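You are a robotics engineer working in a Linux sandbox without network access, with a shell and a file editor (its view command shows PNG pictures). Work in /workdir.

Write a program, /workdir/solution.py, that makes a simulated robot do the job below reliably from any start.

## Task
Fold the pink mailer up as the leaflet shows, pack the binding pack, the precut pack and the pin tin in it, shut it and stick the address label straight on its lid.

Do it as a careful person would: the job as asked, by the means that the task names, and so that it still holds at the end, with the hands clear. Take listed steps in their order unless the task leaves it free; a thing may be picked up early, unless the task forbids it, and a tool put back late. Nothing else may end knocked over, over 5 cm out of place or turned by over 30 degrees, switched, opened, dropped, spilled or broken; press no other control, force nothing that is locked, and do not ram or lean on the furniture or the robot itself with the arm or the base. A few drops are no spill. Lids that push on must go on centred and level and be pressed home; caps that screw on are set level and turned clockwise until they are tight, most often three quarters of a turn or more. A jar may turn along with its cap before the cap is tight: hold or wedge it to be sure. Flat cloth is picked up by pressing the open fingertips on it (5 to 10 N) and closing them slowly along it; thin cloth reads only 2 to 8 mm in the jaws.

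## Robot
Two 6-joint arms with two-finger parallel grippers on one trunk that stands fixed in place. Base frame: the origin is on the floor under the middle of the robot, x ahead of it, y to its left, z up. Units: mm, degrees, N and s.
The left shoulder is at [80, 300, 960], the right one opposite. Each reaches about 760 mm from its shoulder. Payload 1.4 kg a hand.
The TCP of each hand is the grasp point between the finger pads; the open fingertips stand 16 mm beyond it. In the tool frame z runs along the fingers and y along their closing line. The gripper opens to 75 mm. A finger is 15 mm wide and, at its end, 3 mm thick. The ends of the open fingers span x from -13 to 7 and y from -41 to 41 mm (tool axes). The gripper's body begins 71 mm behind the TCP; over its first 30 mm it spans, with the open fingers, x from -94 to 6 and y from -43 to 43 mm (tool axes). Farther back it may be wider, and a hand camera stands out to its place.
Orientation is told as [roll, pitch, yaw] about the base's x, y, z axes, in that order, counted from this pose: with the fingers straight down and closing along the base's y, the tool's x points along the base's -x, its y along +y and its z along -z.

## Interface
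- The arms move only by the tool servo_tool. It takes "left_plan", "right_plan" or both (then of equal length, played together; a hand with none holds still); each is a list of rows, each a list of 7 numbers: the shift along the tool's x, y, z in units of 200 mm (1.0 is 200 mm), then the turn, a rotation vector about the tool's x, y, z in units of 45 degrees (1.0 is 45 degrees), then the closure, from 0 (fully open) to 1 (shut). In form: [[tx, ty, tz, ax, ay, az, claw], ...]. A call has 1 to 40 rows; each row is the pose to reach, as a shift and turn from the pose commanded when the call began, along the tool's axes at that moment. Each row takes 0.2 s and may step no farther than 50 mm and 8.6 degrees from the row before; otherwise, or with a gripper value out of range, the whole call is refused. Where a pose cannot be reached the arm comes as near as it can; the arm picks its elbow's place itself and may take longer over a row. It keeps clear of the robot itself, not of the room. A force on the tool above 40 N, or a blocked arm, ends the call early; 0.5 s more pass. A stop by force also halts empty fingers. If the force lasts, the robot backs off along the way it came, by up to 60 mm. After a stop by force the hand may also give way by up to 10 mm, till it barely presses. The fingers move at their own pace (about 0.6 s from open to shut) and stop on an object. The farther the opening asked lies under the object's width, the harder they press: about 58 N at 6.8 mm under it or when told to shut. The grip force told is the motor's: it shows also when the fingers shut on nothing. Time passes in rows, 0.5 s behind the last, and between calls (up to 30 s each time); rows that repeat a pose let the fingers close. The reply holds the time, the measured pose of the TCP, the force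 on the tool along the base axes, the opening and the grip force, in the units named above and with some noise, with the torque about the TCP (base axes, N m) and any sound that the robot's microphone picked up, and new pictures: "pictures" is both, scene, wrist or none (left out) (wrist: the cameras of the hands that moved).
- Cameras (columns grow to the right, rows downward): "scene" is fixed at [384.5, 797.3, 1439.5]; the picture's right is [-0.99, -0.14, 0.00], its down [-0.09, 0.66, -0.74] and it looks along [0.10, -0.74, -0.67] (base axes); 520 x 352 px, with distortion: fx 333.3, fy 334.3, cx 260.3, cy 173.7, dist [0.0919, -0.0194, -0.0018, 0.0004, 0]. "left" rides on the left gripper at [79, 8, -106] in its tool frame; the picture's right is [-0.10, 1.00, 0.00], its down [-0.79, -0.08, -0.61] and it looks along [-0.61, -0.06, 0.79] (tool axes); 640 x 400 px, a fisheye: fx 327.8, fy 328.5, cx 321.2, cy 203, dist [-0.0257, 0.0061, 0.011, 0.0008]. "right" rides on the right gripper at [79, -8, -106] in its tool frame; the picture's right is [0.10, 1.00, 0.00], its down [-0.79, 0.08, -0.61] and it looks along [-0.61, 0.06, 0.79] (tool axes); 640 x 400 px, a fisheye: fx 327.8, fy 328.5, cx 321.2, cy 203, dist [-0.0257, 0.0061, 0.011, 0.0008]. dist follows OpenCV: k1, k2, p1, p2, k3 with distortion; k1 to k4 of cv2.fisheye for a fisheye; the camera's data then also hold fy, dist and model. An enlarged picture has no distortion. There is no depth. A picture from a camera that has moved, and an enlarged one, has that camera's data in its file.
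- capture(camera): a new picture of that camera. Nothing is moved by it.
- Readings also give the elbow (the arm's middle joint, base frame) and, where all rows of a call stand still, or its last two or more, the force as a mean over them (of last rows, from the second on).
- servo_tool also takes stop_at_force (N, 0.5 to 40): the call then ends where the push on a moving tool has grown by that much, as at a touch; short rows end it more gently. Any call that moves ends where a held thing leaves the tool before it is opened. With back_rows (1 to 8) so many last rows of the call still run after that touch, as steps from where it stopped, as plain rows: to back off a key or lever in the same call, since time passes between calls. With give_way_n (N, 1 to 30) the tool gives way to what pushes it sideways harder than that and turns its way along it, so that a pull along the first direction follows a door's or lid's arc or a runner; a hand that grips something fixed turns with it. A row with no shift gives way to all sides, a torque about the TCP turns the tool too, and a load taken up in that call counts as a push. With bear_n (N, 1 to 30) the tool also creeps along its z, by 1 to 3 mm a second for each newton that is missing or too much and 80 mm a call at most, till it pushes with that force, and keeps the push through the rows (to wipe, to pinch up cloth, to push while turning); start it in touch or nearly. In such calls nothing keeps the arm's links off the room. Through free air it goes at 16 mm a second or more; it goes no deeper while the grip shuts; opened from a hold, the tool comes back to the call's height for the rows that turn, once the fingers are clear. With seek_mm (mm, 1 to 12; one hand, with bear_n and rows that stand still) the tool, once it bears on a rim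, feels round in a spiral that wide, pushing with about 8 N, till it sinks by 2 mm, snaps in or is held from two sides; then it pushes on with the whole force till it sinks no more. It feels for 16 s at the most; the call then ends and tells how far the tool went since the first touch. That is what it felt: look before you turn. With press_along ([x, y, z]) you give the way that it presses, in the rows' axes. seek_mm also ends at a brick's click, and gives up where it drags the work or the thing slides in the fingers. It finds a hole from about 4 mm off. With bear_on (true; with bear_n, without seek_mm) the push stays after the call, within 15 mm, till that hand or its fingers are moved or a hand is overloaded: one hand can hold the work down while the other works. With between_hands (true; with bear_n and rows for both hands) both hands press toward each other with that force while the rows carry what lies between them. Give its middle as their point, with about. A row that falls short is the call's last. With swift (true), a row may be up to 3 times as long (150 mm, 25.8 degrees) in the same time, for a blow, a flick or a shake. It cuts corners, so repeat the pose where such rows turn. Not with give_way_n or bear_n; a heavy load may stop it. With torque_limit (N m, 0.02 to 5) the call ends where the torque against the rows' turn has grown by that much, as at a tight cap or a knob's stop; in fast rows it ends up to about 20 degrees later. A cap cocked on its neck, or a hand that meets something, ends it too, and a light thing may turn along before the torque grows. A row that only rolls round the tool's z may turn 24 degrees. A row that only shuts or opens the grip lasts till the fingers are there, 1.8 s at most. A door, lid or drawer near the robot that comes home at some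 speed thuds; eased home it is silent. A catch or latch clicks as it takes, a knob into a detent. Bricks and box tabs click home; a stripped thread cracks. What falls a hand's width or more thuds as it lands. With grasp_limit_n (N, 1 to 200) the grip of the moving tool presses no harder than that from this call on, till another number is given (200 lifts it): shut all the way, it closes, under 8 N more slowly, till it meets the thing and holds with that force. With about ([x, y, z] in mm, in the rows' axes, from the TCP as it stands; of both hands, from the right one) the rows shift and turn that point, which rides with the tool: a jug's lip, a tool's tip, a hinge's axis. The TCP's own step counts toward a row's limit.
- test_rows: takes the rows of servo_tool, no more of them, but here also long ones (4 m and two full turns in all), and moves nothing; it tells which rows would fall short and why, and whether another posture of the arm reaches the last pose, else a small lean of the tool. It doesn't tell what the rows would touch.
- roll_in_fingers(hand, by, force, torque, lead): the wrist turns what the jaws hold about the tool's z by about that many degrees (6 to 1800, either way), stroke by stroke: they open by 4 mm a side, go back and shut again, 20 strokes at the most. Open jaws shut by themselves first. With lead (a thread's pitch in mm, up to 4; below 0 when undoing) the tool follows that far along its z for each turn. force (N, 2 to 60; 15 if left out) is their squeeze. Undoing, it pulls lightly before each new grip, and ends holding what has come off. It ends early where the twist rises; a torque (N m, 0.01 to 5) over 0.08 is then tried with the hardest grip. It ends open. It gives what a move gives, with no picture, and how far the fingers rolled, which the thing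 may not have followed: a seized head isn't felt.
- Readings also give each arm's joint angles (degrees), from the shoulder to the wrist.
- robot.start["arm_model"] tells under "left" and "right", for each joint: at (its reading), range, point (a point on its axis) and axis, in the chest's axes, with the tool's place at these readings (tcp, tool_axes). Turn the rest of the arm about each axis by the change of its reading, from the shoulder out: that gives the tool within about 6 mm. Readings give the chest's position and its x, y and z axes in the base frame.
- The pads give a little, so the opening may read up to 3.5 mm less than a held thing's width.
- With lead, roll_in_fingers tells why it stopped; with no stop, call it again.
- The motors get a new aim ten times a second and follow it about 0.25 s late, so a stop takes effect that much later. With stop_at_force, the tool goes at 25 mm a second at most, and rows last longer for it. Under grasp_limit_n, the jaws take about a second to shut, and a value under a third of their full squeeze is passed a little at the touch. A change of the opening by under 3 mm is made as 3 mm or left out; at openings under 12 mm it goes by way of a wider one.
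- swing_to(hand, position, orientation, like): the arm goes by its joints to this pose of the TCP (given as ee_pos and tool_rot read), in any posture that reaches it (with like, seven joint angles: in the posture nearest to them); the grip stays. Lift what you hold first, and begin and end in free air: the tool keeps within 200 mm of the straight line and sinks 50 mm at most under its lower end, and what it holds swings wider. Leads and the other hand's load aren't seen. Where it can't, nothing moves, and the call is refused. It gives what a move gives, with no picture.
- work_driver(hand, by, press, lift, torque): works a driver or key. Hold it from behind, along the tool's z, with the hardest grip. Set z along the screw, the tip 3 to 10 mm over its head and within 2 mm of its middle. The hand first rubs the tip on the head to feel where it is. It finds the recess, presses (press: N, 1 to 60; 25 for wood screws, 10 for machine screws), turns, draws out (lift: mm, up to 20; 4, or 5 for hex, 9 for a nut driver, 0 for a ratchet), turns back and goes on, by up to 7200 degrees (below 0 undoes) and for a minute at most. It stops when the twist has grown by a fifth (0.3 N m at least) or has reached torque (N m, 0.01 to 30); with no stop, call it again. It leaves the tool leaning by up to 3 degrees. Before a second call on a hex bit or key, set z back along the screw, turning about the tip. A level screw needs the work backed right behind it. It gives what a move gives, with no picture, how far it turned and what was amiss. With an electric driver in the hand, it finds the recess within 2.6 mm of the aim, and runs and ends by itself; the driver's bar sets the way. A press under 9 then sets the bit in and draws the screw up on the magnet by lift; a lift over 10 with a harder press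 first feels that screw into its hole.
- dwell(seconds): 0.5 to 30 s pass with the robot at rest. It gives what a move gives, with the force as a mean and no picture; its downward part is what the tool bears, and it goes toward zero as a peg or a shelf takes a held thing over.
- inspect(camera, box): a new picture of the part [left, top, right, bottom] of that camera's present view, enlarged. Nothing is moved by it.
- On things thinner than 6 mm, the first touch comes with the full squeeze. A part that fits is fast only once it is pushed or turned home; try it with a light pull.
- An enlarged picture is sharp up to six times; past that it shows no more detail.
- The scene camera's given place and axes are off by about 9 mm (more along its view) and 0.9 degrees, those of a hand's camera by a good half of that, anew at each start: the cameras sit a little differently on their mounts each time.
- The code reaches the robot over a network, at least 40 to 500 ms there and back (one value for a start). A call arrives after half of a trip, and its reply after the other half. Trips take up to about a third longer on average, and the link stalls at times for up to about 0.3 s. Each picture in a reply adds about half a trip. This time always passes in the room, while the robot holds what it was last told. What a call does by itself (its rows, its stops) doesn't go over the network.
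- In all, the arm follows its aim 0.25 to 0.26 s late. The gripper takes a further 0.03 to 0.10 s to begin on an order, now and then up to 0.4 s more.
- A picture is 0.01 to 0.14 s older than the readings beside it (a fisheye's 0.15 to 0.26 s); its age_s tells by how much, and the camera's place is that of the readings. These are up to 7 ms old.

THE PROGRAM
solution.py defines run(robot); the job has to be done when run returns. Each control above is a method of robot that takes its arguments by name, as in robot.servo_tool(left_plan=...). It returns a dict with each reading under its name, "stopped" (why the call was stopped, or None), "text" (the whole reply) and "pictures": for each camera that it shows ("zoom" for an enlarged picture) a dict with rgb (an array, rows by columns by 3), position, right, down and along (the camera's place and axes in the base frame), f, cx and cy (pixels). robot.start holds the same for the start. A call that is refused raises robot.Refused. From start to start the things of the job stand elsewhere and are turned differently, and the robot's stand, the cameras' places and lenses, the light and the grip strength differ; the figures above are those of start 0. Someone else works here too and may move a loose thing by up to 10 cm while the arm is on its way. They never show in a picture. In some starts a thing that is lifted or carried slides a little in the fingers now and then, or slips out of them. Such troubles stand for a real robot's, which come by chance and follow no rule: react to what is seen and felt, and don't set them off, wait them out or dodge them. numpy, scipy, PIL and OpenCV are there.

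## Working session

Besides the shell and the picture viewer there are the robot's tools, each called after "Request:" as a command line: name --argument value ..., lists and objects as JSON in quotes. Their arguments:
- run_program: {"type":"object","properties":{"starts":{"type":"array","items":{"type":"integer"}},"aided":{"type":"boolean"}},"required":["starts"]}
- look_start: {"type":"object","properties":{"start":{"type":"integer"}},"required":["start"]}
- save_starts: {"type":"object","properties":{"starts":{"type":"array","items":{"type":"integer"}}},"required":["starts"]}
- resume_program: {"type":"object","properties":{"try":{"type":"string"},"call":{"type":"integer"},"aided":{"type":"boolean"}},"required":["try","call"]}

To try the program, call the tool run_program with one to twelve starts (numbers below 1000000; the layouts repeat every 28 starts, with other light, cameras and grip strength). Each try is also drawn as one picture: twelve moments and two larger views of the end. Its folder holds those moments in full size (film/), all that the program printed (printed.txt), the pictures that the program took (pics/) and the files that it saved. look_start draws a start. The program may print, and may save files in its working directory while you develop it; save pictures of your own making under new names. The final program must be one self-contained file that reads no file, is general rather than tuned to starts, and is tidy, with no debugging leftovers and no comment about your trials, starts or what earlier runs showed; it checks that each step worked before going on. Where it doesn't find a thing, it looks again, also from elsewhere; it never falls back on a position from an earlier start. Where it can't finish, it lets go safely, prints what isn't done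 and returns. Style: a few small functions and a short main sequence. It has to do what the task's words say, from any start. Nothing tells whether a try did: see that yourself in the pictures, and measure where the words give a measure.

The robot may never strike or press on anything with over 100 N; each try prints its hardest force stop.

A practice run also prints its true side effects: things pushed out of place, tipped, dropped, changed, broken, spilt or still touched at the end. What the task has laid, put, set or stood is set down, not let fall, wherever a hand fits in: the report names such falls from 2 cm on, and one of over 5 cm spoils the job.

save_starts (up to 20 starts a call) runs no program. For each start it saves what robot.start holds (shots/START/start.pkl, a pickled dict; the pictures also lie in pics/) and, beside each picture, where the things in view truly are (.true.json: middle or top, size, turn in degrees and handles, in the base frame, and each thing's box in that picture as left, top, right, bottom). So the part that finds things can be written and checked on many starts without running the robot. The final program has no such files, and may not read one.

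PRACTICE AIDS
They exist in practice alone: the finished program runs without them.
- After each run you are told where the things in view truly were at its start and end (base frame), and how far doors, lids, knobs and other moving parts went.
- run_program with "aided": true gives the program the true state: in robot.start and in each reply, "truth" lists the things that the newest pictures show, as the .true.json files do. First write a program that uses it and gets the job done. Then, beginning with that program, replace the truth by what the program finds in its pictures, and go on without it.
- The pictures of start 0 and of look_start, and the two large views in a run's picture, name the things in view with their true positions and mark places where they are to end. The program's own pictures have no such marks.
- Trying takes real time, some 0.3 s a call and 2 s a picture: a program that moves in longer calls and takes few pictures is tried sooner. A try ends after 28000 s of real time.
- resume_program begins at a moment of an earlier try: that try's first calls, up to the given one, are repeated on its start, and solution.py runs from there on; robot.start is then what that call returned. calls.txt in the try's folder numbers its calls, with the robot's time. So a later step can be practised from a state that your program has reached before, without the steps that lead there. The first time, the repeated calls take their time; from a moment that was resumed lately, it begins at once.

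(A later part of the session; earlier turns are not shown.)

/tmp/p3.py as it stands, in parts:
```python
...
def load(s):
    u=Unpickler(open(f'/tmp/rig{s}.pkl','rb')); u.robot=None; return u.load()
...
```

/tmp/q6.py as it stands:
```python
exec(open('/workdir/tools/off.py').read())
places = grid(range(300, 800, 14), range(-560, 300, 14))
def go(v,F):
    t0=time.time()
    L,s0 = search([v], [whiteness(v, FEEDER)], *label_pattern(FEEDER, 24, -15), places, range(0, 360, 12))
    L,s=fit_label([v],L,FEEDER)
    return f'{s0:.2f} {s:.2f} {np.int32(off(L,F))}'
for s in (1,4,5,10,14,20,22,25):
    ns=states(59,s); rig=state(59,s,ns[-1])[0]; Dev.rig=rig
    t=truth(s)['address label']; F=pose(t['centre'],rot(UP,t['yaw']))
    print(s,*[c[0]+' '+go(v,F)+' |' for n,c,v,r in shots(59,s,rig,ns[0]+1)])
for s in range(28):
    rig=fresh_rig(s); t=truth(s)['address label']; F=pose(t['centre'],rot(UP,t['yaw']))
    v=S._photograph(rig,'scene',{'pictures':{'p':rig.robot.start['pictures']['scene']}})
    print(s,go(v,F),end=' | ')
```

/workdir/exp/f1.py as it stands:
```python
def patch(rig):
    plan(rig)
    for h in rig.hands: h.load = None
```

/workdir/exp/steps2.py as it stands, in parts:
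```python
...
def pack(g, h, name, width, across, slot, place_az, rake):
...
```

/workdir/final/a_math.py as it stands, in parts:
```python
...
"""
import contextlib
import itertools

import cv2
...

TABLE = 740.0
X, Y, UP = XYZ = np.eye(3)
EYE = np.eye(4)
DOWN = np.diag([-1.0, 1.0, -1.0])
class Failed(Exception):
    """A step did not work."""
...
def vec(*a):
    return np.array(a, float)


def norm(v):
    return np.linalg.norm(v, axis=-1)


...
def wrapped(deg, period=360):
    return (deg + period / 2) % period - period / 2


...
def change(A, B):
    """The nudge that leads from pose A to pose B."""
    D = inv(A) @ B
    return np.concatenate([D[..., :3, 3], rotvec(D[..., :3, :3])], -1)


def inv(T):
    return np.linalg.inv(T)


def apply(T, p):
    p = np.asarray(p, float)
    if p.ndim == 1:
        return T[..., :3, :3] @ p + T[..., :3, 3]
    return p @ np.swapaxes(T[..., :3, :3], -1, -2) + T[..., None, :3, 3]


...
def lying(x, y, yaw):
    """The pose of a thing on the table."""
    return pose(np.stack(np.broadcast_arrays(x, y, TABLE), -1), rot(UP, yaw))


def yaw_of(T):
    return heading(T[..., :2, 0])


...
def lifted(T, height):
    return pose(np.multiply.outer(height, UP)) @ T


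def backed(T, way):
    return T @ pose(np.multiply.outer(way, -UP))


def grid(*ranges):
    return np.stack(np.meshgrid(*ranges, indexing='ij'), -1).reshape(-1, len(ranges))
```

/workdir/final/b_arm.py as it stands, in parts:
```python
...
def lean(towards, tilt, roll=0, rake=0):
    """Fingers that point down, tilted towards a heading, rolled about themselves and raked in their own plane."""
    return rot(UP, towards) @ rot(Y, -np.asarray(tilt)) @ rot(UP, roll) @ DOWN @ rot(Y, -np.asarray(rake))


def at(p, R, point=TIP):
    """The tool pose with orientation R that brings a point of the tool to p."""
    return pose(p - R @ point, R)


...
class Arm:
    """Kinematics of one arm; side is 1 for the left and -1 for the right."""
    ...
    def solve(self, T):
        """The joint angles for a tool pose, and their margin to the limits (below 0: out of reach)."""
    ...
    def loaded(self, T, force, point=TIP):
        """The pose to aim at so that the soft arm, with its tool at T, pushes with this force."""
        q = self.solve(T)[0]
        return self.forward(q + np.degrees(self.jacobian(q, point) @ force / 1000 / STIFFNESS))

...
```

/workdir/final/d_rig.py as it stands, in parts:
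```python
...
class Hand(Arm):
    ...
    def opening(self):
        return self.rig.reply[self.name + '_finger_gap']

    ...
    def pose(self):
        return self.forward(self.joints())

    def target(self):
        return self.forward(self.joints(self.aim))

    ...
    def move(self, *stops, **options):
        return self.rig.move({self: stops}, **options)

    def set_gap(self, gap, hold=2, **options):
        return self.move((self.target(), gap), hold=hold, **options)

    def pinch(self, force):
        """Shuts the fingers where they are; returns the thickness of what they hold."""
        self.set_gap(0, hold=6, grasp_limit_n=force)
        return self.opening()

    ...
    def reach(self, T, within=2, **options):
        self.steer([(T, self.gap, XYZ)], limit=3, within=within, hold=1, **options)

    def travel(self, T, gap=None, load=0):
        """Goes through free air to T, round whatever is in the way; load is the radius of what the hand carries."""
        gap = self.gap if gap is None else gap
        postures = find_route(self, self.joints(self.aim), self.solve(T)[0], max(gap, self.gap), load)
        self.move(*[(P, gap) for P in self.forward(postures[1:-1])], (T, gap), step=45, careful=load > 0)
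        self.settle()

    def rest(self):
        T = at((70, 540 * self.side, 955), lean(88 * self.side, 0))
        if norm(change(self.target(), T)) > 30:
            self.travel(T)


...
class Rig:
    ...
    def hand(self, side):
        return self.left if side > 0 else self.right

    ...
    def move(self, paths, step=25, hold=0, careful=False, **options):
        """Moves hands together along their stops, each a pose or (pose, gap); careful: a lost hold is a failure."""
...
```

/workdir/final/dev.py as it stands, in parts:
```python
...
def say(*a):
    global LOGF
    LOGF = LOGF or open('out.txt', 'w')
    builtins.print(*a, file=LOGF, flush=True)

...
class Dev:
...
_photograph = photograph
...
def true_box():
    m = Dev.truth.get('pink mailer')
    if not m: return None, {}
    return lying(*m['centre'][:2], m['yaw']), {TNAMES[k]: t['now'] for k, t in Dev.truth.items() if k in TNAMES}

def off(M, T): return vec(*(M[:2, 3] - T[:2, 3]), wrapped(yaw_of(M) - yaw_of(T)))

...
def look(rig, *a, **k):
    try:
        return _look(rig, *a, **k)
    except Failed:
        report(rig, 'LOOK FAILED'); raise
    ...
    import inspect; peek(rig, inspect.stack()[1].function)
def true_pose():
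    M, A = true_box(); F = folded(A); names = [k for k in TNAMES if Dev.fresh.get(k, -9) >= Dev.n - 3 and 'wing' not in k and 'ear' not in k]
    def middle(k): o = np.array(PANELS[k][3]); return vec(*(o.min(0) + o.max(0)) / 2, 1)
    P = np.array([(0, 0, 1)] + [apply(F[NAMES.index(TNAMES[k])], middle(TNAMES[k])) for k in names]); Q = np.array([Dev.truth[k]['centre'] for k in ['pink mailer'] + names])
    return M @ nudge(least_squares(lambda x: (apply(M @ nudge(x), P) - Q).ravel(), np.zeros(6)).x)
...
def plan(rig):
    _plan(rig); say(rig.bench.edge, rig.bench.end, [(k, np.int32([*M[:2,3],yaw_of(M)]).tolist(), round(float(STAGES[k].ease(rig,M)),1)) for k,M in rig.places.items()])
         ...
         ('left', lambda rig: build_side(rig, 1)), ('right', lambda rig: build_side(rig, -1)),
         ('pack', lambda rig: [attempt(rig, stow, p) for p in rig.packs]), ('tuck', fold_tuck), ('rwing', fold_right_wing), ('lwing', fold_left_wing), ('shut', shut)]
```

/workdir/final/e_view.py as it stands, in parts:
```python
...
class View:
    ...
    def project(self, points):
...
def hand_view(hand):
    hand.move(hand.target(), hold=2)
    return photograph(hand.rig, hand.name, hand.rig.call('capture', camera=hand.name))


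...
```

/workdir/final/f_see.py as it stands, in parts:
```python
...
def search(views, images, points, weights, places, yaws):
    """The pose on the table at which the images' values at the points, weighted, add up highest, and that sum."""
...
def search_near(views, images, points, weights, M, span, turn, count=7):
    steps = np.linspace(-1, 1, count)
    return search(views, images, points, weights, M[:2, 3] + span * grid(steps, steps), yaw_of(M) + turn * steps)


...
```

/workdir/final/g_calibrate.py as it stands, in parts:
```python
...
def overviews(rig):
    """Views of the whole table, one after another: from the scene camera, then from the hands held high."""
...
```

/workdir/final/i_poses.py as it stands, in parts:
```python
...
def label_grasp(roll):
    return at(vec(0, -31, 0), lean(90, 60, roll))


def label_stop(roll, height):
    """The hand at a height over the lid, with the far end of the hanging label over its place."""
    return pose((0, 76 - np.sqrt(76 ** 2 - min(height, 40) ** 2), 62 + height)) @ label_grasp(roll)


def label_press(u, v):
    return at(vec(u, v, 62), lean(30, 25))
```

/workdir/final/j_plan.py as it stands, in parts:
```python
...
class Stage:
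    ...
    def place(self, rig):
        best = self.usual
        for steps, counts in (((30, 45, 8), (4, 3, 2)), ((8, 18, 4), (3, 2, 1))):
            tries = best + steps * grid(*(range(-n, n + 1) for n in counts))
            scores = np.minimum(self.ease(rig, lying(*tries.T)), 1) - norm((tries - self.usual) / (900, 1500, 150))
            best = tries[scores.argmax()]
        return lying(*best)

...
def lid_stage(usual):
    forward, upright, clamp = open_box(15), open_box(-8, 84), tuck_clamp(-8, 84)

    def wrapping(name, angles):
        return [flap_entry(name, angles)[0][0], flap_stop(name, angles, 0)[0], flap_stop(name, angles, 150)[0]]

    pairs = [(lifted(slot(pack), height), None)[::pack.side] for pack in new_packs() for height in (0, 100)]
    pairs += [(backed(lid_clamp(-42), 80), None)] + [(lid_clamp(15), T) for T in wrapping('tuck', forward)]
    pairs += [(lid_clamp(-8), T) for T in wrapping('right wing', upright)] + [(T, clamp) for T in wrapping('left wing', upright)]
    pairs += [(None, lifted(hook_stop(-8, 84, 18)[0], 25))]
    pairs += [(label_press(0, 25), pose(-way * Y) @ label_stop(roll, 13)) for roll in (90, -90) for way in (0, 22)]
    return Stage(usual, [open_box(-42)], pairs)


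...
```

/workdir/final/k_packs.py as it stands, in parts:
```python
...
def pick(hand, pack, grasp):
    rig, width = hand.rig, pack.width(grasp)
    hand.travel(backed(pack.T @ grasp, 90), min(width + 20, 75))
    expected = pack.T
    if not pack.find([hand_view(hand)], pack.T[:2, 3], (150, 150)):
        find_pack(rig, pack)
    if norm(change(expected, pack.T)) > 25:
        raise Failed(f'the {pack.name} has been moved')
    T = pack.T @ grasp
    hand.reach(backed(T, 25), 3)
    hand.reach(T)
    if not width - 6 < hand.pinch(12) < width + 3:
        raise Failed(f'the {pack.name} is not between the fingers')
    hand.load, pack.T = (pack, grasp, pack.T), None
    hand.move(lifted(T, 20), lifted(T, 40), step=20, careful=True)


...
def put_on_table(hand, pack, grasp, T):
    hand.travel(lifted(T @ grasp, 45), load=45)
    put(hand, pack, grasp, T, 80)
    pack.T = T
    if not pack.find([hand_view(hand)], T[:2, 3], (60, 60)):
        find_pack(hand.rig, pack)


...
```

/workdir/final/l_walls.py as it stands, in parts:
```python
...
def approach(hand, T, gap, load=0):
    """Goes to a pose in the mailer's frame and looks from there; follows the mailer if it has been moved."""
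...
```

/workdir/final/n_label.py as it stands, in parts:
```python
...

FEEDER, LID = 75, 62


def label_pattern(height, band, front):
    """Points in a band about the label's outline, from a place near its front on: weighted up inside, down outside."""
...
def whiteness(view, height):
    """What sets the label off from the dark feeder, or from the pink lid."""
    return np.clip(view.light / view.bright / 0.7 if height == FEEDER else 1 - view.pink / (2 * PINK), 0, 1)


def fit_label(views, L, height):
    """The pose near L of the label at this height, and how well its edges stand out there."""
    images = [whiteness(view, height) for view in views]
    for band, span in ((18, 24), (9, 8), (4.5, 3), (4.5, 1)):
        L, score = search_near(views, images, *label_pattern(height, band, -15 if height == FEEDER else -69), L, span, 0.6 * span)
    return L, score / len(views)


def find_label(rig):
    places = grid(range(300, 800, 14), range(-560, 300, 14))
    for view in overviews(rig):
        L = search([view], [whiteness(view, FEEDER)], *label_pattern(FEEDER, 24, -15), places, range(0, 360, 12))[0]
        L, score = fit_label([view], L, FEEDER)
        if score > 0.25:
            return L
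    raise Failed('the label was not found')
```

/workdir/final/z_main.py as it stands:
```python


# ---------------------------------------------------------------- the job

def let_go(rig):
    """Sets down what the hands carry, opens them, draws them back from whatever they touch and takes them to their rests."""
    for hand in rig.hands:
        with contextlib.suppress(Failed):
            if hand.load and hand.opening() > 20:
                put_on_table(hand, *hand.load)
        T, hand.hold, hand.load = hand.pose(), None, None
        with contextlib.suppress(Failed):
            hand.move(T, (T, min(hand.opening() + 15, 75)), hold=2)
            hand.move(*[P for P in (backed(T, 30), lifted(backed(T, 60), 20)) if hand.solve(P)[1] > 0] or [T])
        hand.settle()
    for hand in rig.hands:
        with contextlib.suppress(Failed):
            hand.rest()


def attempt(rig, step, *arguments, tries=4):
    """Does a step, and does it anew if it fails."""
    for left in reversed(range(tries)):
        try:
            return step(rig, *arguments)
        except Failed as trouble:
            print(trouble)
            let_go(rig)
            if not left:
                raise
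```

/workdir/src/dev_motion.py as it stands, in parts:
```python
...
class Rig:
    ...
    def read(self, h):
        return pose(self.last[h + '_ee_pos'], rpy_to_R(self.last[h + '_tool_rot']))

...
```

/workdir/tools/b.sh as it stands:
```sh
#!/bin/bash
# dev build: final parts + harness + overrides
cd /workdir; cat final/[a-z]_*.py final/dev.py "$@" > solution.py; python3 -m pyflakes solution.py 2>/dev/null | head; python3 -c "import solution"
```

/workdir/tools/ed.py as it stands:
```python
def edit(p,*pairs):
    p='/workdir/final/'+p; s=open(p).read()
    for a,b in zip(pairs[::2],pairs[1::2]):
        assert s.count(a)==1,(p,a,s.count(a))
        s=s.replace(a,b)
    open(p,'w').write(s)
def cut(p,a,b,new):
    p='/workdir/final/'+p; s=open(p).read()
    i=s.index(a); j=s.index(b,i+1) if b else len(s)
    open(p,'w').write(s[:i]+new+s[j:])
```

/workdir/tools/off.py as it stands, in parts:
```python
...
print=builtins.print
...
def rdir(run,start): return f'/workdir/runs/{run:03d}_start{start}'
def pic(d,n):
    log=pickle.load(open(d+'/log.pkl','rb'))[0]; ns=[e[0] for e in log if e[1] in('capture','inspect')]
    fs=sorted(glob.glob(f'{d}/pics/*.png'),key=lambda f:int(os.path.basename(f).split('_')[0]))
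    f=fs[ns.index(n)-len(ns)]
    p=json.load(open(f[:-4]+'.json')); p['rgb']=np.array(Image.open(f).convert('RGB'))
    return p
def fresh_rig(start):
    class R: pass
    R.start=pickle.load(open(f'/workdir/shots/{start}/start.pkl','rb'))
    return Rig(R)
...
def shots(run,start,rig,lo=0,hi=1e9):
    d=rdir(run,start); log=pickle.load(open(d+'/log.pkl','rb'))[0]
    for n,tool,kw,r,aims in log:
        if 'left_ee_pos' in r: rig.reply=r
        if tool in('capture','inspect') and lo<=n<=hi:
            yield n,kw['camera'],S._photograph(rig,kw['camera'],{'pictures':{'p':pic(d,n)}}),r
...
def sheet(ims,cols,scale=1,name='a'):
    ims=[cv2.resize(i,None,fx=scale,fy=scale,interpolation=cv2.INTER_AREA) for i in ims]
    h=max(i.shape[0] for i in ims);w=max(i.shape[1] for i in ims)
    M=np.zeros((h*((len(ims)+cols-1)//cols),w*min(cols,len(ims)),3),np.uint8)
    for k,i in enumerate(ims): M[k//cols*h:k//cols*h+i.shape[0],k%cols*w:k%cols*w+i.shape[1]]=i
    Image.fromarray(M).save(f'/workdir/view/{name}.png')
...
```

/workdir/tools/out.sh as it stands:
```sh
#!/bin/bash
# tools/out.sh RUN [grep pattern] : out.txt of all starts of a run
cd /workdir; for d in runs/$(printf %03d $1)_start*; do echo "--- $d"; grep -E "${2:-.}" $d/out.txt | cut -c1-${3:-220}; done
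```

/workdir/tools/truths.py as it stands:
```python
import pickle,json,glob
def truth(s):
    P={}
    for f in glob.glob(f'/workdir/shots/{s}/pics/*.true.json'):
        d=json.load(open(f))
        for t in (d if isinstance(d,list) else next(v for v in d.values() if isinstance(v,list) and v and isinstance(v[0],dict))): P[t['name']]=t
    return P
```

```bash
cd /workdir && python3 - <<'E'
import sys; sys.path.insert(0,'tools')
from ed import *
edit('n_label.py',"view.light / view.bright / 0.7 if","(view.light / view.bright - 0.45) / 0.25 if")
E
tools/b.sh exp/f1.py; sed -i 's/for n,c,v,r in shots(59,s,rig,ns\[0\]+1)\]/for n,c,v,r in shots(59,s,rig,ns[0]+1) if c!="left"]/' /tmp/q6.py; time python3 /tmp/q6.py
```

```text
1 s 0.82 0.42 [  7 -59  -1] | r 0.71 0.49 [290 183 -53] | r 0.87 0.64 [1 3 0] | r 0.82 0.50 [282 149   7] |
4 s 0.78 0.40 [ 0 -9 -1] | r 0.81 0.44 [-40  13 -91] | r 0.83 0.82 [ -8  -1 179] | r 0.95 0.66 [ 54 112 -29] |
5 s 0.87 0.52 [ 9 -5 -1] | r 0.88 0.67 [-3 -2  0] | r 0.90 0.78 [ 9 -1  0] | r 0.84 0.58 [-109    2  -47] |
10 s 0.86 0.53 [-6 -4 -1] | r 0.67 0.37 [234 -11 -61] | r 0.95 0.82 [-8 -4  0] | r 0.85 0.50 [ 108  -37 -103] |
14 s 0.81 0.72 [10 16  1] | r 0.82 0.66 [21 18  2] | r 0.89 0.71 [18 18  2] | r 0.85 0.57 [18 18  1] |
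20 s 0.80 0.63 [10 16  0] | r 0.71 0.49 [189  56 -34] | r 0.85 0.57 [ 18  37 -87] | r 0.77 0.45 [297 111 -60] |
22 s 0.81 0.61 [ -8 -18  -2] | r 0.83 0.49 [-12 -16 179] | r 0.77 0.64 [ -9 -17  -2] | r 0.85 0.68 [ -8 -17  -2] |
25 s 0.82 0.64 [-4  7  0] | r 0.90 0.60 [ -12    7 -178] | r 0.90 0.70 [-8  7  1] | r 0.73 0.51 [-335 -316  104] |
0 0.70 0.39 [-159  -27  174] | 1 0.77 0.41 [  49  196 -147] | 2 0.74 0.43 [-16 -22   0] | 3 0.71 0.36 [-186 -191  -80] | 4 0.78 0.39 [-2 -7  0] | 5 0.77 0.50 [43 16  0] | 6 0.75 0.49 [-11  21   0] | 7 0.76 0.44 [ 17 -38   0] | 8 0.75 0.45 [14 11  0] | 9 0.76 0.30 [35 -8 10] | 10 0.87 0.53 [-25   0   0] | 11 0.79 0.42 [19 10  0] | 12 0.78 0.35 [-144  -96  133] | 13 0.74 0.42 [-13  40   1] | 14 0.88 0.79 [-8 -2  0] | 15 0.86 0.53 [17 19  0] | 16 0.77 0.59 [10  4  0] | 17 0.77 0.46 [-2  6  0] | 18 0.75 0.40 [ 15 -33   0] | 19 0.79 0.34 [ -28   -6 -160] | 20 0.80 0.44 [  0 -25   0] | 21 0.76 0.44 [-16  21   2] | 22 0.88 0.55 [ 3 16 -1] | 23 0.77 0.40 [ 31 -51  -1] | 24 0.82 0.41 [-12   6   0] | 25 0.84 0.69 [-15 -13   0] | 26 0.85 0.50 [-3 13 -2] | 27 0.80 0.45 [-5 14  0] | 
real	0m56.313s
user	0m48.593s
sys	0m7.463s
```

```bash
cd /workdir && cat > /tmp/q7.py <<'E'
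exec(open('/workdir/tools/off.py').read())
ims=[]
for s in range(28):
    rig=fresh_rig(s); t=truth(s)['address label']; F=lying(*t['centre'][:2],t['yaw'])
    v=S._photograph(rig,'scene',{'pictures':{'p':rig.robot.start['pictures']['scene']}})
    L,sc=fit_label([v],search_near([v],[whiteness(v,FEEDER)],*label_pattern(FEEDER,24,-15),F,60,10,13)[0],FEEDER)
    P=apply(L,grid([-45,45],[20,40,60,75],[75]))[None]
    Q=apply(L,grid([-15,0,15],[0,15,30],[75]))[None]
    print(s,f'{sc:.2f}',vec(*[np.median(v.plan(i,P)) for i in (v.light/v.bright,v.red,v.blue)]),vec(*[np.median(v.plan(i,Q)) for i in (v.light/v.bright,v.red,v.blue)]),end=' | ' if s%2==0 else '\n')
    if s in (0,1,3,12,19,9):
        im=v.rgb.copy(); 
        cv2.polylines(im,[np.int32(v.project(apply(L,[(-30,-45,75),(30,-45,75),(30,45,75),(-30,45,75)])))],True,(0,255,0)); ims.append(im)
sheet(ims,3,0.8)
E
python3 /tmp/q7.py
```

```text
0 0.37 [ 0.48 -0.08  0.11] [ 1.35 -0.05  0.05] | 1 0.24 [0.21 0.05 0.01] [ 0.83 -0.03  0.04]
2 0.44 [ 0.42 -0.03  0.06] [ 1.24 -0.07  0.04] | 3 0.26 [ 0.22  0.05 -0.03] [ 0.89  0.04 -0.03]
4 0.39 [ 0.51 -0.06  0.06] [ 1.3  -0.04  0.03] | 5 0.50 [ 0.42 -0.04  0.05] [ 1.31 -0.02  0.02]
6 0.49 [ 0.41 -0.04  0.07] [ 1.22 -0.05  0.04] | 7 0.44 [ 0.44 -0.04  0.07] [ 1.28 -0.03  0.03]
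8 0.44 [ 0.5  -0.03  0.06] [ 1.27 -0.04  0.03] | 9 0.29 [0.26 0.01 0.03] [ 1.25 -0.05  0.06]
10 0.53 [ 0.43 -0.05  0.09] [ 1.4  -0.03  0.03] | 11 0.42 [ 0.47 -0.04  0.05] [ 1.29 -0.06  0.04]
12 0.35 [ 0.47 -0.05  0.09] [ 1.36 -0.05  0.04] | 13 0.42 [ 0.52 -0.05  0.07] [ 1.32 -0.06  0.04]
14 0.79 [ 0.4  -0.05  0.09] [ 1.31 -0.02  0.02] | 15 0.53 [ 0.43 -0.04  0.09] [ 1.35 -0.02  0.02]
16 0.59 [ 0.38 -0.05  0.09] [ 1.19 -0.02  0.02] | 17 0.46 [ 0.41 -0.05  0.08] [ 1.24 -0.03  0.03]
18 0.39 [ 0.44 -0.07  0.11] [ 1.37 -0.02  0.03] | 19 0.30 [ 0.42 -0.04  0.07] [ 1.3  -0.05  0.05]
20 0.44 [ 0.43 -0.06  0.1 ] [ 1.22 -0.08  0.08] | 21 0.44 [ 0.45 -0.05  0.09] [ 1.41 -0.03  0.04]
22 0.55 [ 0.39 -0.03  0.07] [ 1.19 -0.05  0.05] | 23 0.39 [ 0.33 -0.03  0.05] [ 1.35 -0.04  0.04]
24 0.41 [ 0.45 -0.01  0.05] [ 1.31 -0.03  0.03] | 25 0.69 [ 0.42 -0.04  0.09] [ 1.3  -0.04  0.05]
26 0.49 [ 0.4  -0.04  0.07] [ 1.23 -0.02  0.02] | 27 0.45 [ 0.46 -0.02  0.05] [ 1.25 -0.05  0.05]
```

View /workdir/view/a.png

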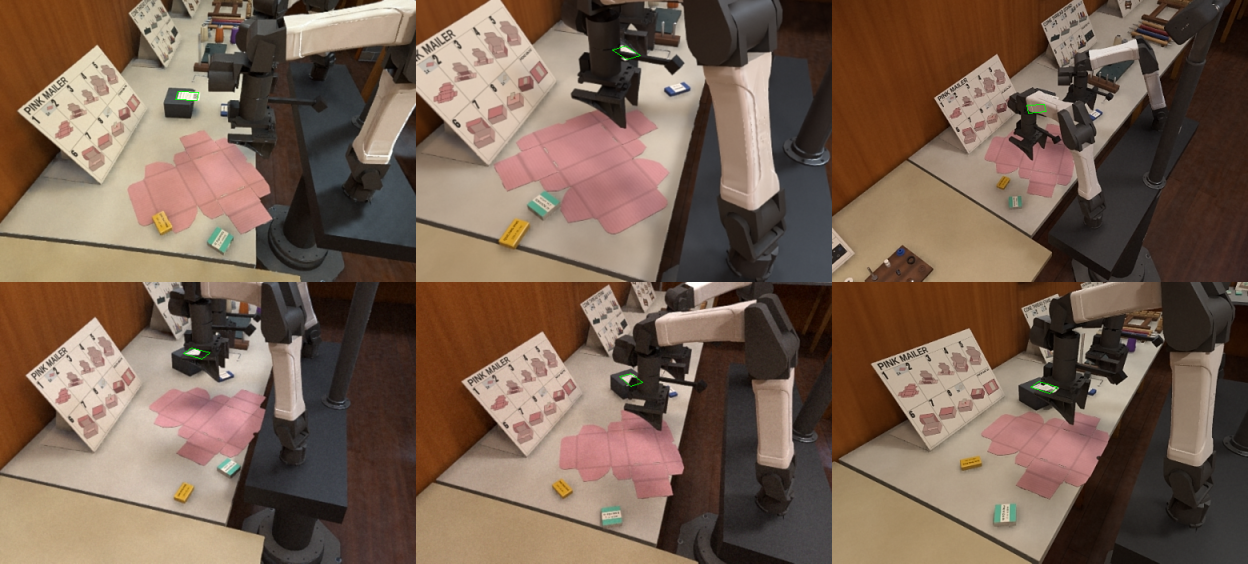

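```bash
cd /workdir && python3 - <<'E'
import sys; sys.path.insert(0,'tools')
from ed import *
edit('n_label.py',"(view.light / view.bright - 0.45) / 0.25 if","(view.light / view.bright - 0.5) / 0.3 if","FEEDER, LID = 75, 62\n\n\n","")
cut('n_label.py',"def find_label",None,'''def label_roll(hand, L):
    """The roll of the hand with which the label is best taken."""
    return max((90, -90), key=lambda roll: hand.solve(lifted(L, FEEDER) @ label_grasp(roll))[1] + roll / 15)


def search_label(view, places, yaws):
    return search([view], [whiteness(view, FEEDER)], *label_pattern(FEEDER, 24, -15), places, yaws)[0]


def find_label(rig):
    """Looks for the label on its feeder, and makes sure of it from near by."""
    right = rig.right
    for view in overviews(rig):
        L = search_label(view, grid(range(380, 800, 12), range(-560, 100, 12)), range(-150, -29, 10))
        for _ in range(3):
            T = backed(lifted(L, FEEDER) @ at(0 * UP, lean(90, 42, label_roll(right, L))), 115)
            if right.solve(T)[1] < 0:
                break
            right.travel(T, 75)
            near, guess = hand_view(right), L
            L = search_label(near, L[:2, 3] + grid(*[range(-110, 111, 10)] * 2), yaw_of(L) + np.arange(-30, 31, 10))
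            L, score = fit_label([near], L, FEEDER)
            note_label(rig, L, score)
            if score > 0.65 and norm(change(guess, L)) < 30:
                return L
    raise Failed('the label was not found')


def take_label(rig):
    """Peels the label off by its free end; returns the roll that the hand holds it with."""
    right, L = rig.right, find_label(rig)
    roll = label_roll(right, L)

    def beside(back, height=0):
        return L @ pose((0, -back, FEEDER + height)) @ label_grasp(roll)

    right.travel(beside(35, 45), 75)
    L, score = fit_label([hand_view(right)], L, FEEDER)
    note_label(rig, L, score)
    if score < 0.45:
        raise Failed('the label has been moved')
    right.move((beside(35), 26), step=15)
    right.reach(beside(35))
    right.reach(beside(0))
    if right.pinch(25) < 0.2:
        raise Failed('the label is not between the fingers')
    right.load = lambda: lay_label(right, lifted(L, FEEDER), roll)
    right.move(beside(4, 10), beside(10, 25), beside(20, 60), step=6, careful=True)
    return roll


def lay_label(hand, place, roll):
    """Lays the held label down, its far end first."""
    hand.travel(place @ label_stop(roll, 70), load=70)
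    hand.load = None
    for height in (55, 42, 35, 27, 20, 13):
        hand.reach(place @ label_stop(roll, height))
        note_label(hand.rig)


def press_label(hand, u, v):
    T = hand.rig.box.M @ label_press(u, v)
    hand.move(lifted(T, 20), T, hand.loaded(T, -6 * UP), step=10, hold=2)
    return [T, lifted(T, 20)]


def stick_label(rig, roll):
    left, right, box = rig.left, rig.right, rig.box
    left.travel(backed(box.M @ label_press(0, 25), 130), 75)
    approach(right, lifted(label_stop(roll, 85), LID), 0, 70)
    look(rig, left)
    if right.opening() < 0.2:
        raise Failed('the label has slipped out')
    lay_label(right, lifted(box.M, LID), roll)
    left.travel(lifted(box.M @ label_press(0, 25), 40), 0)
    off = press_label(left, 0, 25)
    T = right.target()
    right.set_gap(6, hold=3)
    right.move(*[pose(box.M[:3, :3] @ way) @ T for way in ((0, -22, 0), (30, -28, 10), (80, -28, 27))], step=6)
    right.rest()
    for u, v in ((0, 0), (0, -33), (19, -35), (-19, -35), (-19, 0), (19, 0), (19, 35), (-19, 35)):
        left.move(*off, step=10)
        off = press_label(left, u, v)
    left.move(*off, step=10)


def check_label(rig):
    box = rig.box
    views = approach(rig.left, backed(label_press(0, 0), 120), 75)
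    L, score = fit_label(views, box.M, LID)
    u, v, *_, turn = change(box.M, L)
    note_label(rig, L, score)
    if score < 0.4:
        raise Failed('the label is not seen on the lid')
    if abs(turn) > 5 or abs(u) > 20 or abs(v) > 12:
        raise Failed(f'the label sits {np.hypot(u, v):.0f} mm off the middle and {abs(turn):.0f} degrees askew')
''')
edit('i_poses.py','''    """The hand at a height over the lid, with the far end of the hanging label over its place."""
    return pose((0, 76 - np.sqrt(76 ** 2 - min(height, 40) ** 2), 62 + height)) @ label_grasp(roll)''',
'''    """The hand at a height over the label's place, with the far end of the hanging label over its own."""
    return pose((0, 76 - np.sqrt(76 ** 2 - min(height, 40) ** 2), height)) @ label_grasp(roll)''',
"at(vec(u, v, 62), lean(30, 25))","at(vec(u, v, LID), lean(30, 25))")
edit('a_math.py',"TABLE = 740.0\n","TABLE = 740.0\nFEEDER, LID = 75, 62  # the heights of the label's feeder and of the shut box\n")
edit('j_plan.py',"pose(-way * Y) @ label_stop(roll, 13)","pose((0, -way, LID)) @ label_stop(roll, 13)")
edit('k_packs.py',"""    hand.load, pack.T = (pack, grasp, pack.T), None
""","""    hand.load, pack.T = functools.partial(put_on_table, hand, pack, grasp, pack.T), None
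""")
edit('a_math.py',"import contextlib\n","import contextlib\nimport functools\n")
edit('n_label.py',"right.load = lambda: lay_label(right, lifted(L, FEEDER), roll)","right.load = functools.partial(lay_label, right, lifted(L, FEEDER), roll)")
edit('z_main.py',"""            if hand.load and hand.opening() > 20:
                put_on_table(hand, *hand.load)
""","""            if hand.load and hand.opening() > 0.2:
                hand.load()
""")
edit('dev.py',"('shut', shut)]","('shut', shut),\n         ('label', lambda rig: (stick_label(rig, take_label(rig)), check_label(rig)))]",
"def true_pose():","""def note_label(rig, L=None, score=0):
    if L is None: hand_view(rig.left)
    t = Dev.truth['address label']; M = true_box()[0]
    say(f'[{Dev.n}] label', t['centre'], t['yaw'], 'tilt', t['tilt'], 'in box', apply(inv(M), t['centre']), wrapped(t['yaw'] - yaw_of(M)).round(1), *([] if L is None else ['off', off(L, lying(*t['centre'][:2], t['yaw'])), f'{score:.2f}']), 'gap', rig.right.opening())
def true_pose():""")
E
grep -n "hold, self.grip" final/d_rig.py; tools/b.sh exp/f0.py; cat > /tmp/q2.py <<'E'
exec(open('/workdir/tools/off.py').read())
R=Arm(-1)
for s in range(28):
    t=truth(s)['address label']; L=lying(*t['centre'][:2],t['yaw']); roll=label_roll(R,L)
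    P=[backed(lifted(L, FEEDER) @ at(0 * UP, lean(90, 42, roll)), 115)]+[L @ pose((0, -b, FEEDER + h)) @ label_grasp(roll) for b,h in ((35,45),(35,0),(0,0),(20,60))]
    print(s,roll,np.int32(R.solve(np.array(P))[1]),end=' | ' if s%4<3 else '\n')
E
python3 /tmp/q2.py
```

```text
13:        self.hold, self.grip, self.load = None, EYE, None
0 90 [47 42 42 41 41] | 1 90 [42 25 24 30 28] | 2 90 [30 29 29 29 29] | 3 90 [28 28 28 28 28]
4 90 [23 25 25 25 25] | 5 90 [24 25 25 25 25] | 6 -90 [23 31 31 33 31] | 7 90 [48 37 37 39 38]
8 -90 [58 51 51 49 50] | 9 90 [53 38 38 42 40] | 10 90 [40 22 21 27 25] | 11 90 [34 32 32 32 32]
12 90 [43 31 31 33 32] | 13 90 [43 39 39 38 39] | 14 90 [38 20 19 27 24] | 15 -90 [48 43 43 41 42]
16 90 [60 49 49 51 50] | 17 -90 [23 51 52 39 45] | 18 90 [25 26 26 26 26] | 19 90 [39 39 39 41 40]
20 -90 [48 30 30 33 31] | 21 -90 [60 51 51 50 51] | 22 90 [23 39 39 41 40] | 23 -90 [49 31 31 34 32]
24 90 [61 47 47 51 51] | 25 90 [35 43 43 42 43] | 26 90 [32 14 14 22 19] | 27 -90 [50 43 43 43 43]
```

```bash
cd /workdir && python3 - <<'E'
import sys; sys.path.insert(0,'tools')
from ed import *
edit('n_label.py',"key=lambda roll: hand.solve(lifted(L, FEEDER) @ label_grasp(roll))[1] + roll / 15)","key=lambda roll: min(hand.solve(lifted(L, FEEDER) @ label_grasp(roll))[1], 12))")
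E
tools/b.sh exp/f0.py
```

```text
(no output)
```

Request:
resume_program --try "065_start5" --call 889 --aided true

```text
start 5: the program ran to its end; ended at 1688 s after 86 calls; force stops 0; side effects: none; picture: runs/066_start5/film.png
truly, at the start (base frame, mm): pink mailer middle [442.0, -127.0, 741.0], turned -95.0 degrees; binding pack middle [499.0, -459.0, 748.0], turned 156.0 degrees; pink mailer inside top [446.0, -128.0, 742.0], turned -95.0 degrees; precut pack middle [550.0, 180.0, 748.0], turned -150.0 degrees; pin tin middle [643.0, 91.0, 748.0], turned 71.0 degrees; address label middle [668.0, -369.0, 815.0], turned -89.0 degrees; pink mailer right front ear middle [344.0, -235.0, 741.0], turned to -0.0 degrees (shut 90.0, open 0.0); pink mailer right inner wall middle [425.0, -317.0, 741.0], turned to 0.0 degrees (shut 90.0, open 0.0); pink mailer right wall top middle [428.0, -284.0, 741.0], turned to 0.0 degrees (shut 90.0, open 0.0); pink mailer right outer wall middle [431.0, -251.0, 741.0], turned to -0.0 degrees (shut 90.0, open 0.0); pink mailer front wall middle [353.0, -119.0, 741.0], turned to 0.0 degrees (shut 90.0, open 0.0); pink mailer right back ear middle [519.0, -252.0, 741.0], turned to 0.0 degrees (shut 90.0, open 0.0); pink mailer back wall middle [531.0, -135.0, 741.0], turned to -0.0 degrees (shut 90.0, open 0.0); pink mailer right lid wing middle [611.0, -252.0, 741.0], turned to 0.0 degrees (shut 90.0, open 0.0); pink mailer left front ear middle [365.0, -3.0, 741.0], turned to -0.0 degrees (shut 90.0, open 0.0); pink mailer left outer wall middle [454.0, -3.0, 741.0], turned to -0.0 degrees (shut 90.0, open 0.0)
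truly, at the end (base frame, mm): pink mailer middle [421.0, -39.0, 741.0], turned -84.0 degrees; binding pack middle [424.0, -47.0, 750.0], turned -174.0 degrees; address label middle [418.0, -43.0, 812.0], turned -83.0 degrees; pink mailer lid middle [422.0, -39.0, 810.0], turned to 81.7 degrees (shut 90.0, open 0.0); pink mailer left wall top middle [411.0, 51.0, 803.0], turned to 88.0 degrees (shut 90.0, open 0.0); pink mailer left lid wing middle [408.0, 44.0, 787.0], turned to 91.2 degrees (shut 90.0, open 0.0); pink mailer tuck flap middle [365.0, -46.0, 789.0], turned to 96.8 degrees (shut 90.0, open 0.0); pink mailer left front ear middle [378.0, 48.0, 771.0], turned to 89.5 degrees (shut 90.0, open 0.0); pink mailer left outer wall middle [411.0, 54.0, 772.0], turned to 89.6 degrees (shut 90.0, open 0.0); pink mailer front wall middle [363.0, -46.0, 772.0], turned to 89.4 degrees (shut 90.0, open 0.0); pink mailer back wall middle [479.0, -33.0, 772.0], turned to 91.0 degrees (shut 90.0, open 0.0); pink mailer right wall top middle [431.0, -130.0, 803.0], turned to 87.7 degrees (shut 90.0, open 0.0); pink mailer right lid wing middle [427.0, -124.0, 787.0], turned to 90.4 degrees (shut 90.0, open 0.0); pink mailer right outer wall middle [432.0, -132.0, 772.0], turned to 89.6 degrees (shut 90.0, open 0.0)
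truly, parts that move: pink mailer right front ear turns from 90 (shut) to 0 (open) degrees: -0 at the start, -0 to 89.5 on the way, 89.5 at the end; pink mailer right inner wall turns from 90 (shut) to 0 (open) degrees: 0 at the start, 0 to 92.3 on the way, 91.7 at the end; pink mailer right wall top turns from 90 (shut) to 0 (open) degrees: 0 at the start, 0 to 88.1 on the way, 87.7 at the end; pink mailer right outer wall turns from 90 (shut) to 0 (open) degrees: -0 at the start, -0 to 89.6 on the way, 89.6 at the end; pink mailer front wall turns from 90 (shut) to 0 (open) degrees: 0 at the start, 0 to 89.5 on the way, 89.4 at the end; pink mailer right back ear turns from 90 (shut) to 0 (open) degrees: 0 at the start, 0 to 89.5 on the way, 89.5 at the end; pink mailer back wall turns from 90 (shut) to 0 (open) degrees: -0 at the start, -0 to 91.2 on the way, 91 at the end; pink mailer right lid wing turns from 90 (shut) to 0 (open) degrees: 0 at the start, 0 to 151 on the way, 90.4 at the end
```

```bash
cd /workdir && tools/out.sh 66 . 200 | tail -45
```

```text
--- runs/066_start5
resumed (0, -65, '/workdir/runs/065_start5/state889.pkl')
[894] label [668.0, -369.0, 815.0] -89.0 tilt 0 in box [353.9 210.2  75. ] -5.0 off [ 9.3 -4.3 -0.6] 0.90 gap 74.9
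[898] label [668.0, -369.0, 815.0] -89.0 tilt 0 in box [353.9 210.2  75. ] -5.0 off [ 9.  -3.  -0.6] 0.92 gap 74.9
[915] look 146/0.56 true [422 -39 741 -84   0] off [10.8 -5.2  0.2] rt=88(92) rw=90 lo=90(93) li=91(88) lw=91 lid=91(87) tuck=89
[921] look 148/0.59 true [422 -39 741 -84   0] off [10.4 -5.9  0.4] rt=88(92) rw=90 li=91(88) lw=91 lid=91(87) tuck=89
[927] label [423.0, -40.0, 840.0] -83.0 tilt 37 in box [  1.1   0.9 100. ] 1.0 gap 0.3
[932] label [424.0, -41.0, 828.0] -83.0 tilt 35 in box [ 2.2  1.8 88. ] 1.0 gap 0.3
[935] label [424.0, -42.0, 826.0] -83.0 tilt 30 in box [ 3.2  1.7 86. ] 1.0 gap 0.3
[939] label [422.0, -41.0, 821.0] -83.0 tilt 22 in box [ 2.  -0.2 81. ] 1.0 gap 0.3
[942] label [421.0, -42.0, 818.0] -83.0 tilt 17 in box [ 2.9 -1.3 78. ] 1.0 gap 0.3
[946] label [421.0, -42.0, 814.0] -83.0 tilt 10 in box [ 2.9 -1.3 74. ] 1.0 gap 0.3
[975] look 158/0.82 true [421 -39 741 -84   0] off [10.2 -4.   0.4] rt=88(92) rw=90 lw=91 lid=82 tuck=97(87)
[975] label [418.0, -43.0, 812.0] -83.0 tilt 7 in box [ 3.7 -3.4 72. ] 1.0 off [ 14.2 -10.    3.6] 0.44 gap 6.6
== 13 label done: call 975 t=1688 cpu=3
```

```bash
cd /workdir && cat > /tmp/q8.py <<'E'
exec(open('/workdir/tools/off.py').read())
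run,st,lo,hi=map(int,sys.argv[1:5])
log=pickle.load(open(rdir(run,st)+'/log.pkl','rb'))[0]
for n,tool,kw,r,aims in log:
    if lo<=n<=hi:
        T={t['name'].replace('pink mailer ',''):t for t in r.get('truth') or []}
        if 'left_ee_pos' in r: print(n,tool[:5],r['time_s'],*[f"{h[0]} {np.int32(r[h+'_ee_pos'])} F{np.int32(r[h+'_wrist_force'])} g{r[h+'_finger_gap']}" for h in ('left','right')],T.get('lid',{}).get('now',''))
        else: print(n,tool,kw.get('camera'),T.get('lid',{}).get('now',''))
E
python3 /tmp/q8.py 66 5 944 975; ls runs/066_start5/film
```

```text
944 servo 1618.3 l [417  26 939] F[0 0 0] g73.1 r [380 -47 821] F[0 0 0] g0.3 90.6
945 servo 1619.5 l [417  26 939] F[0 1 0] g73.1 r [380 -47 821] F[0 0 0] g0.3 90.6
946 capture left 90.6
947 servo 1622.0 l [451 -23 859] F[-4  5  0] g30.1 r [380 -47 821] F[0 0 0] g0.3 90.5
948 swing 1622.8 l [451 -23 859] F[ 5 -4  0] g14.0 r [380 -47 821] F[0 0 0] g0.3 90.5
949 servo 1625.8 l [449 -21 816] F[0 1 6] g0.0 r [380 -47 821] F[0 1 1] g0.3 90.9
950 servo 1627.4 l [449 -21 816] F[0 1 7] g0.0 r [380 -46 820] F[-1  0  0] g6.6 90.8
951 servo 1631.8 l [449 -21 816] F[0 1 6] g0.0 r [ 361 -130  844] F[ 1  3 -4] g6.6 90.8
952 servo 1640.5 l [449 -21 816] F[0 1 5] g0.0 r [  69 -534  978] F[ 0  2 -2] g6.6 90.9
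953 swing 1641.3 l [449 -21 816] F[0 2 7] g0.0 r [  69 -534  978] F[ 1 -3  0] g6.6 90.9
954 servo 1643.3 l [449 -23 833] F[-1  2 -1] g0.0 r [  69 -533  978] F[ 0 -1  0] g6.6 90.9
955 servo 1646.3 l [424 -23 815] F[0 0 7] g0.0 r [  69 -533  978] F[0 0 0] g6.6 90.9
956 servo 1648.3 l [426 -25 832] F[ 0  0 -1] g0.0 r [  69 -533  978] F[ 1 -1  1] g6.6 90.9
957 servo 1651.5 l [390 -26 814] F[0 0 6] g0.0 r [  69 -533  978] F[0 0 1] g6.6 90.9
958 servo 1653.5 l [393 -29 834] F[0 0 0] g0.0 r [  69 -533  978] F[ 0 -1  0] g6.6 90.9
959 servo 1656.3 l [391 -46 815] F[ 0 -1  6] g0.0 r [  69 -533  978] F[1 0 0] g6.6 90.9
960 servo 1658.3 l [393 -47 832] F[ 0  0 -1] g0.0 r [  69 -533  978] F[0 0 0] g6.6 90.9
961 servo 1661.3 l [385  -7 814] F[-1  0  6] g0.0 r [  69 -533  978] F[ 0 -1  0] g6.6 91.0
962 servo 1663.1 l [388 -11 833] F[ 0  0 -1] g0.0 r [  69 -533  978] F[ 0 -1  0] g6.6 91.0
963 servo 1666.3 l [421  -5 815] F[0 0 6] g0.0 r [  69 -533  978] F[0 0 0] g6.6 91.0
964 servo 1668.3 l [424  -7 833] F[ 0  0 -1] g0.0 r [  69 -533  978] F[0 0 0] g6.6 91.0
965 servo 1671.5 l [427 -43 816] F[0 0 6] g0.0 r [  69 -533  978] F[0 0 0] g6.6 91.0
966 servo 1673.5 l [428 -45 833] F[ 2 -1 -1] g0.0 r [  69 -533  978] F[0 0 0] g6.6 90.9
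967 servo 1676.7 l [461 -39 817] F[0 0 6] g0.0 r [  69 -533  978] F[0 0 0] g6.6 91.0
968 servo 1678.7 l [460 -41 832] F[-2  2  0] g0.0 r [  69 -533  978] F[0 0 0] g6.6 90.9
969 servo 1681.8 l [455  -3 816] F[0 1 5] g0.0 r [  69 -533  978] F[0 0 0] g6.6 91.0
970 servo 1683.8 l [457  -4 832] F[0 0 0] g0.0 r [  69 -533  978] F[ 0 -1 -1] g6.6 81.7
971 servo 1685.7 l [397  13 928] F[ 0  0 -1] g74.5 r [  69 -533  978] F[0 0 0] g6.6 81.7
972 swing 1686.4 l [397  13 927] F[ 2 -1  0] g74.5 r [  69 -533  978] F[ 0 -1  0] g6.6 81.7
973 inspect scene 81.7
974 servo 1687.8 l [397  13 927] F[ 0 -1  0] g74.5 r [  69 -533  978] F[0 0 0] g6.6 81.7
975 capture left 81.7
00_1103s.png
01_1163s.png
02_1224s.png
03_1289s.png
04_1358s.png
05_1430s.png
06_1506s.png
07_1552s.png
08_1593s.png
09_1597s.png
10_1682s.png
11_1688s.png
```

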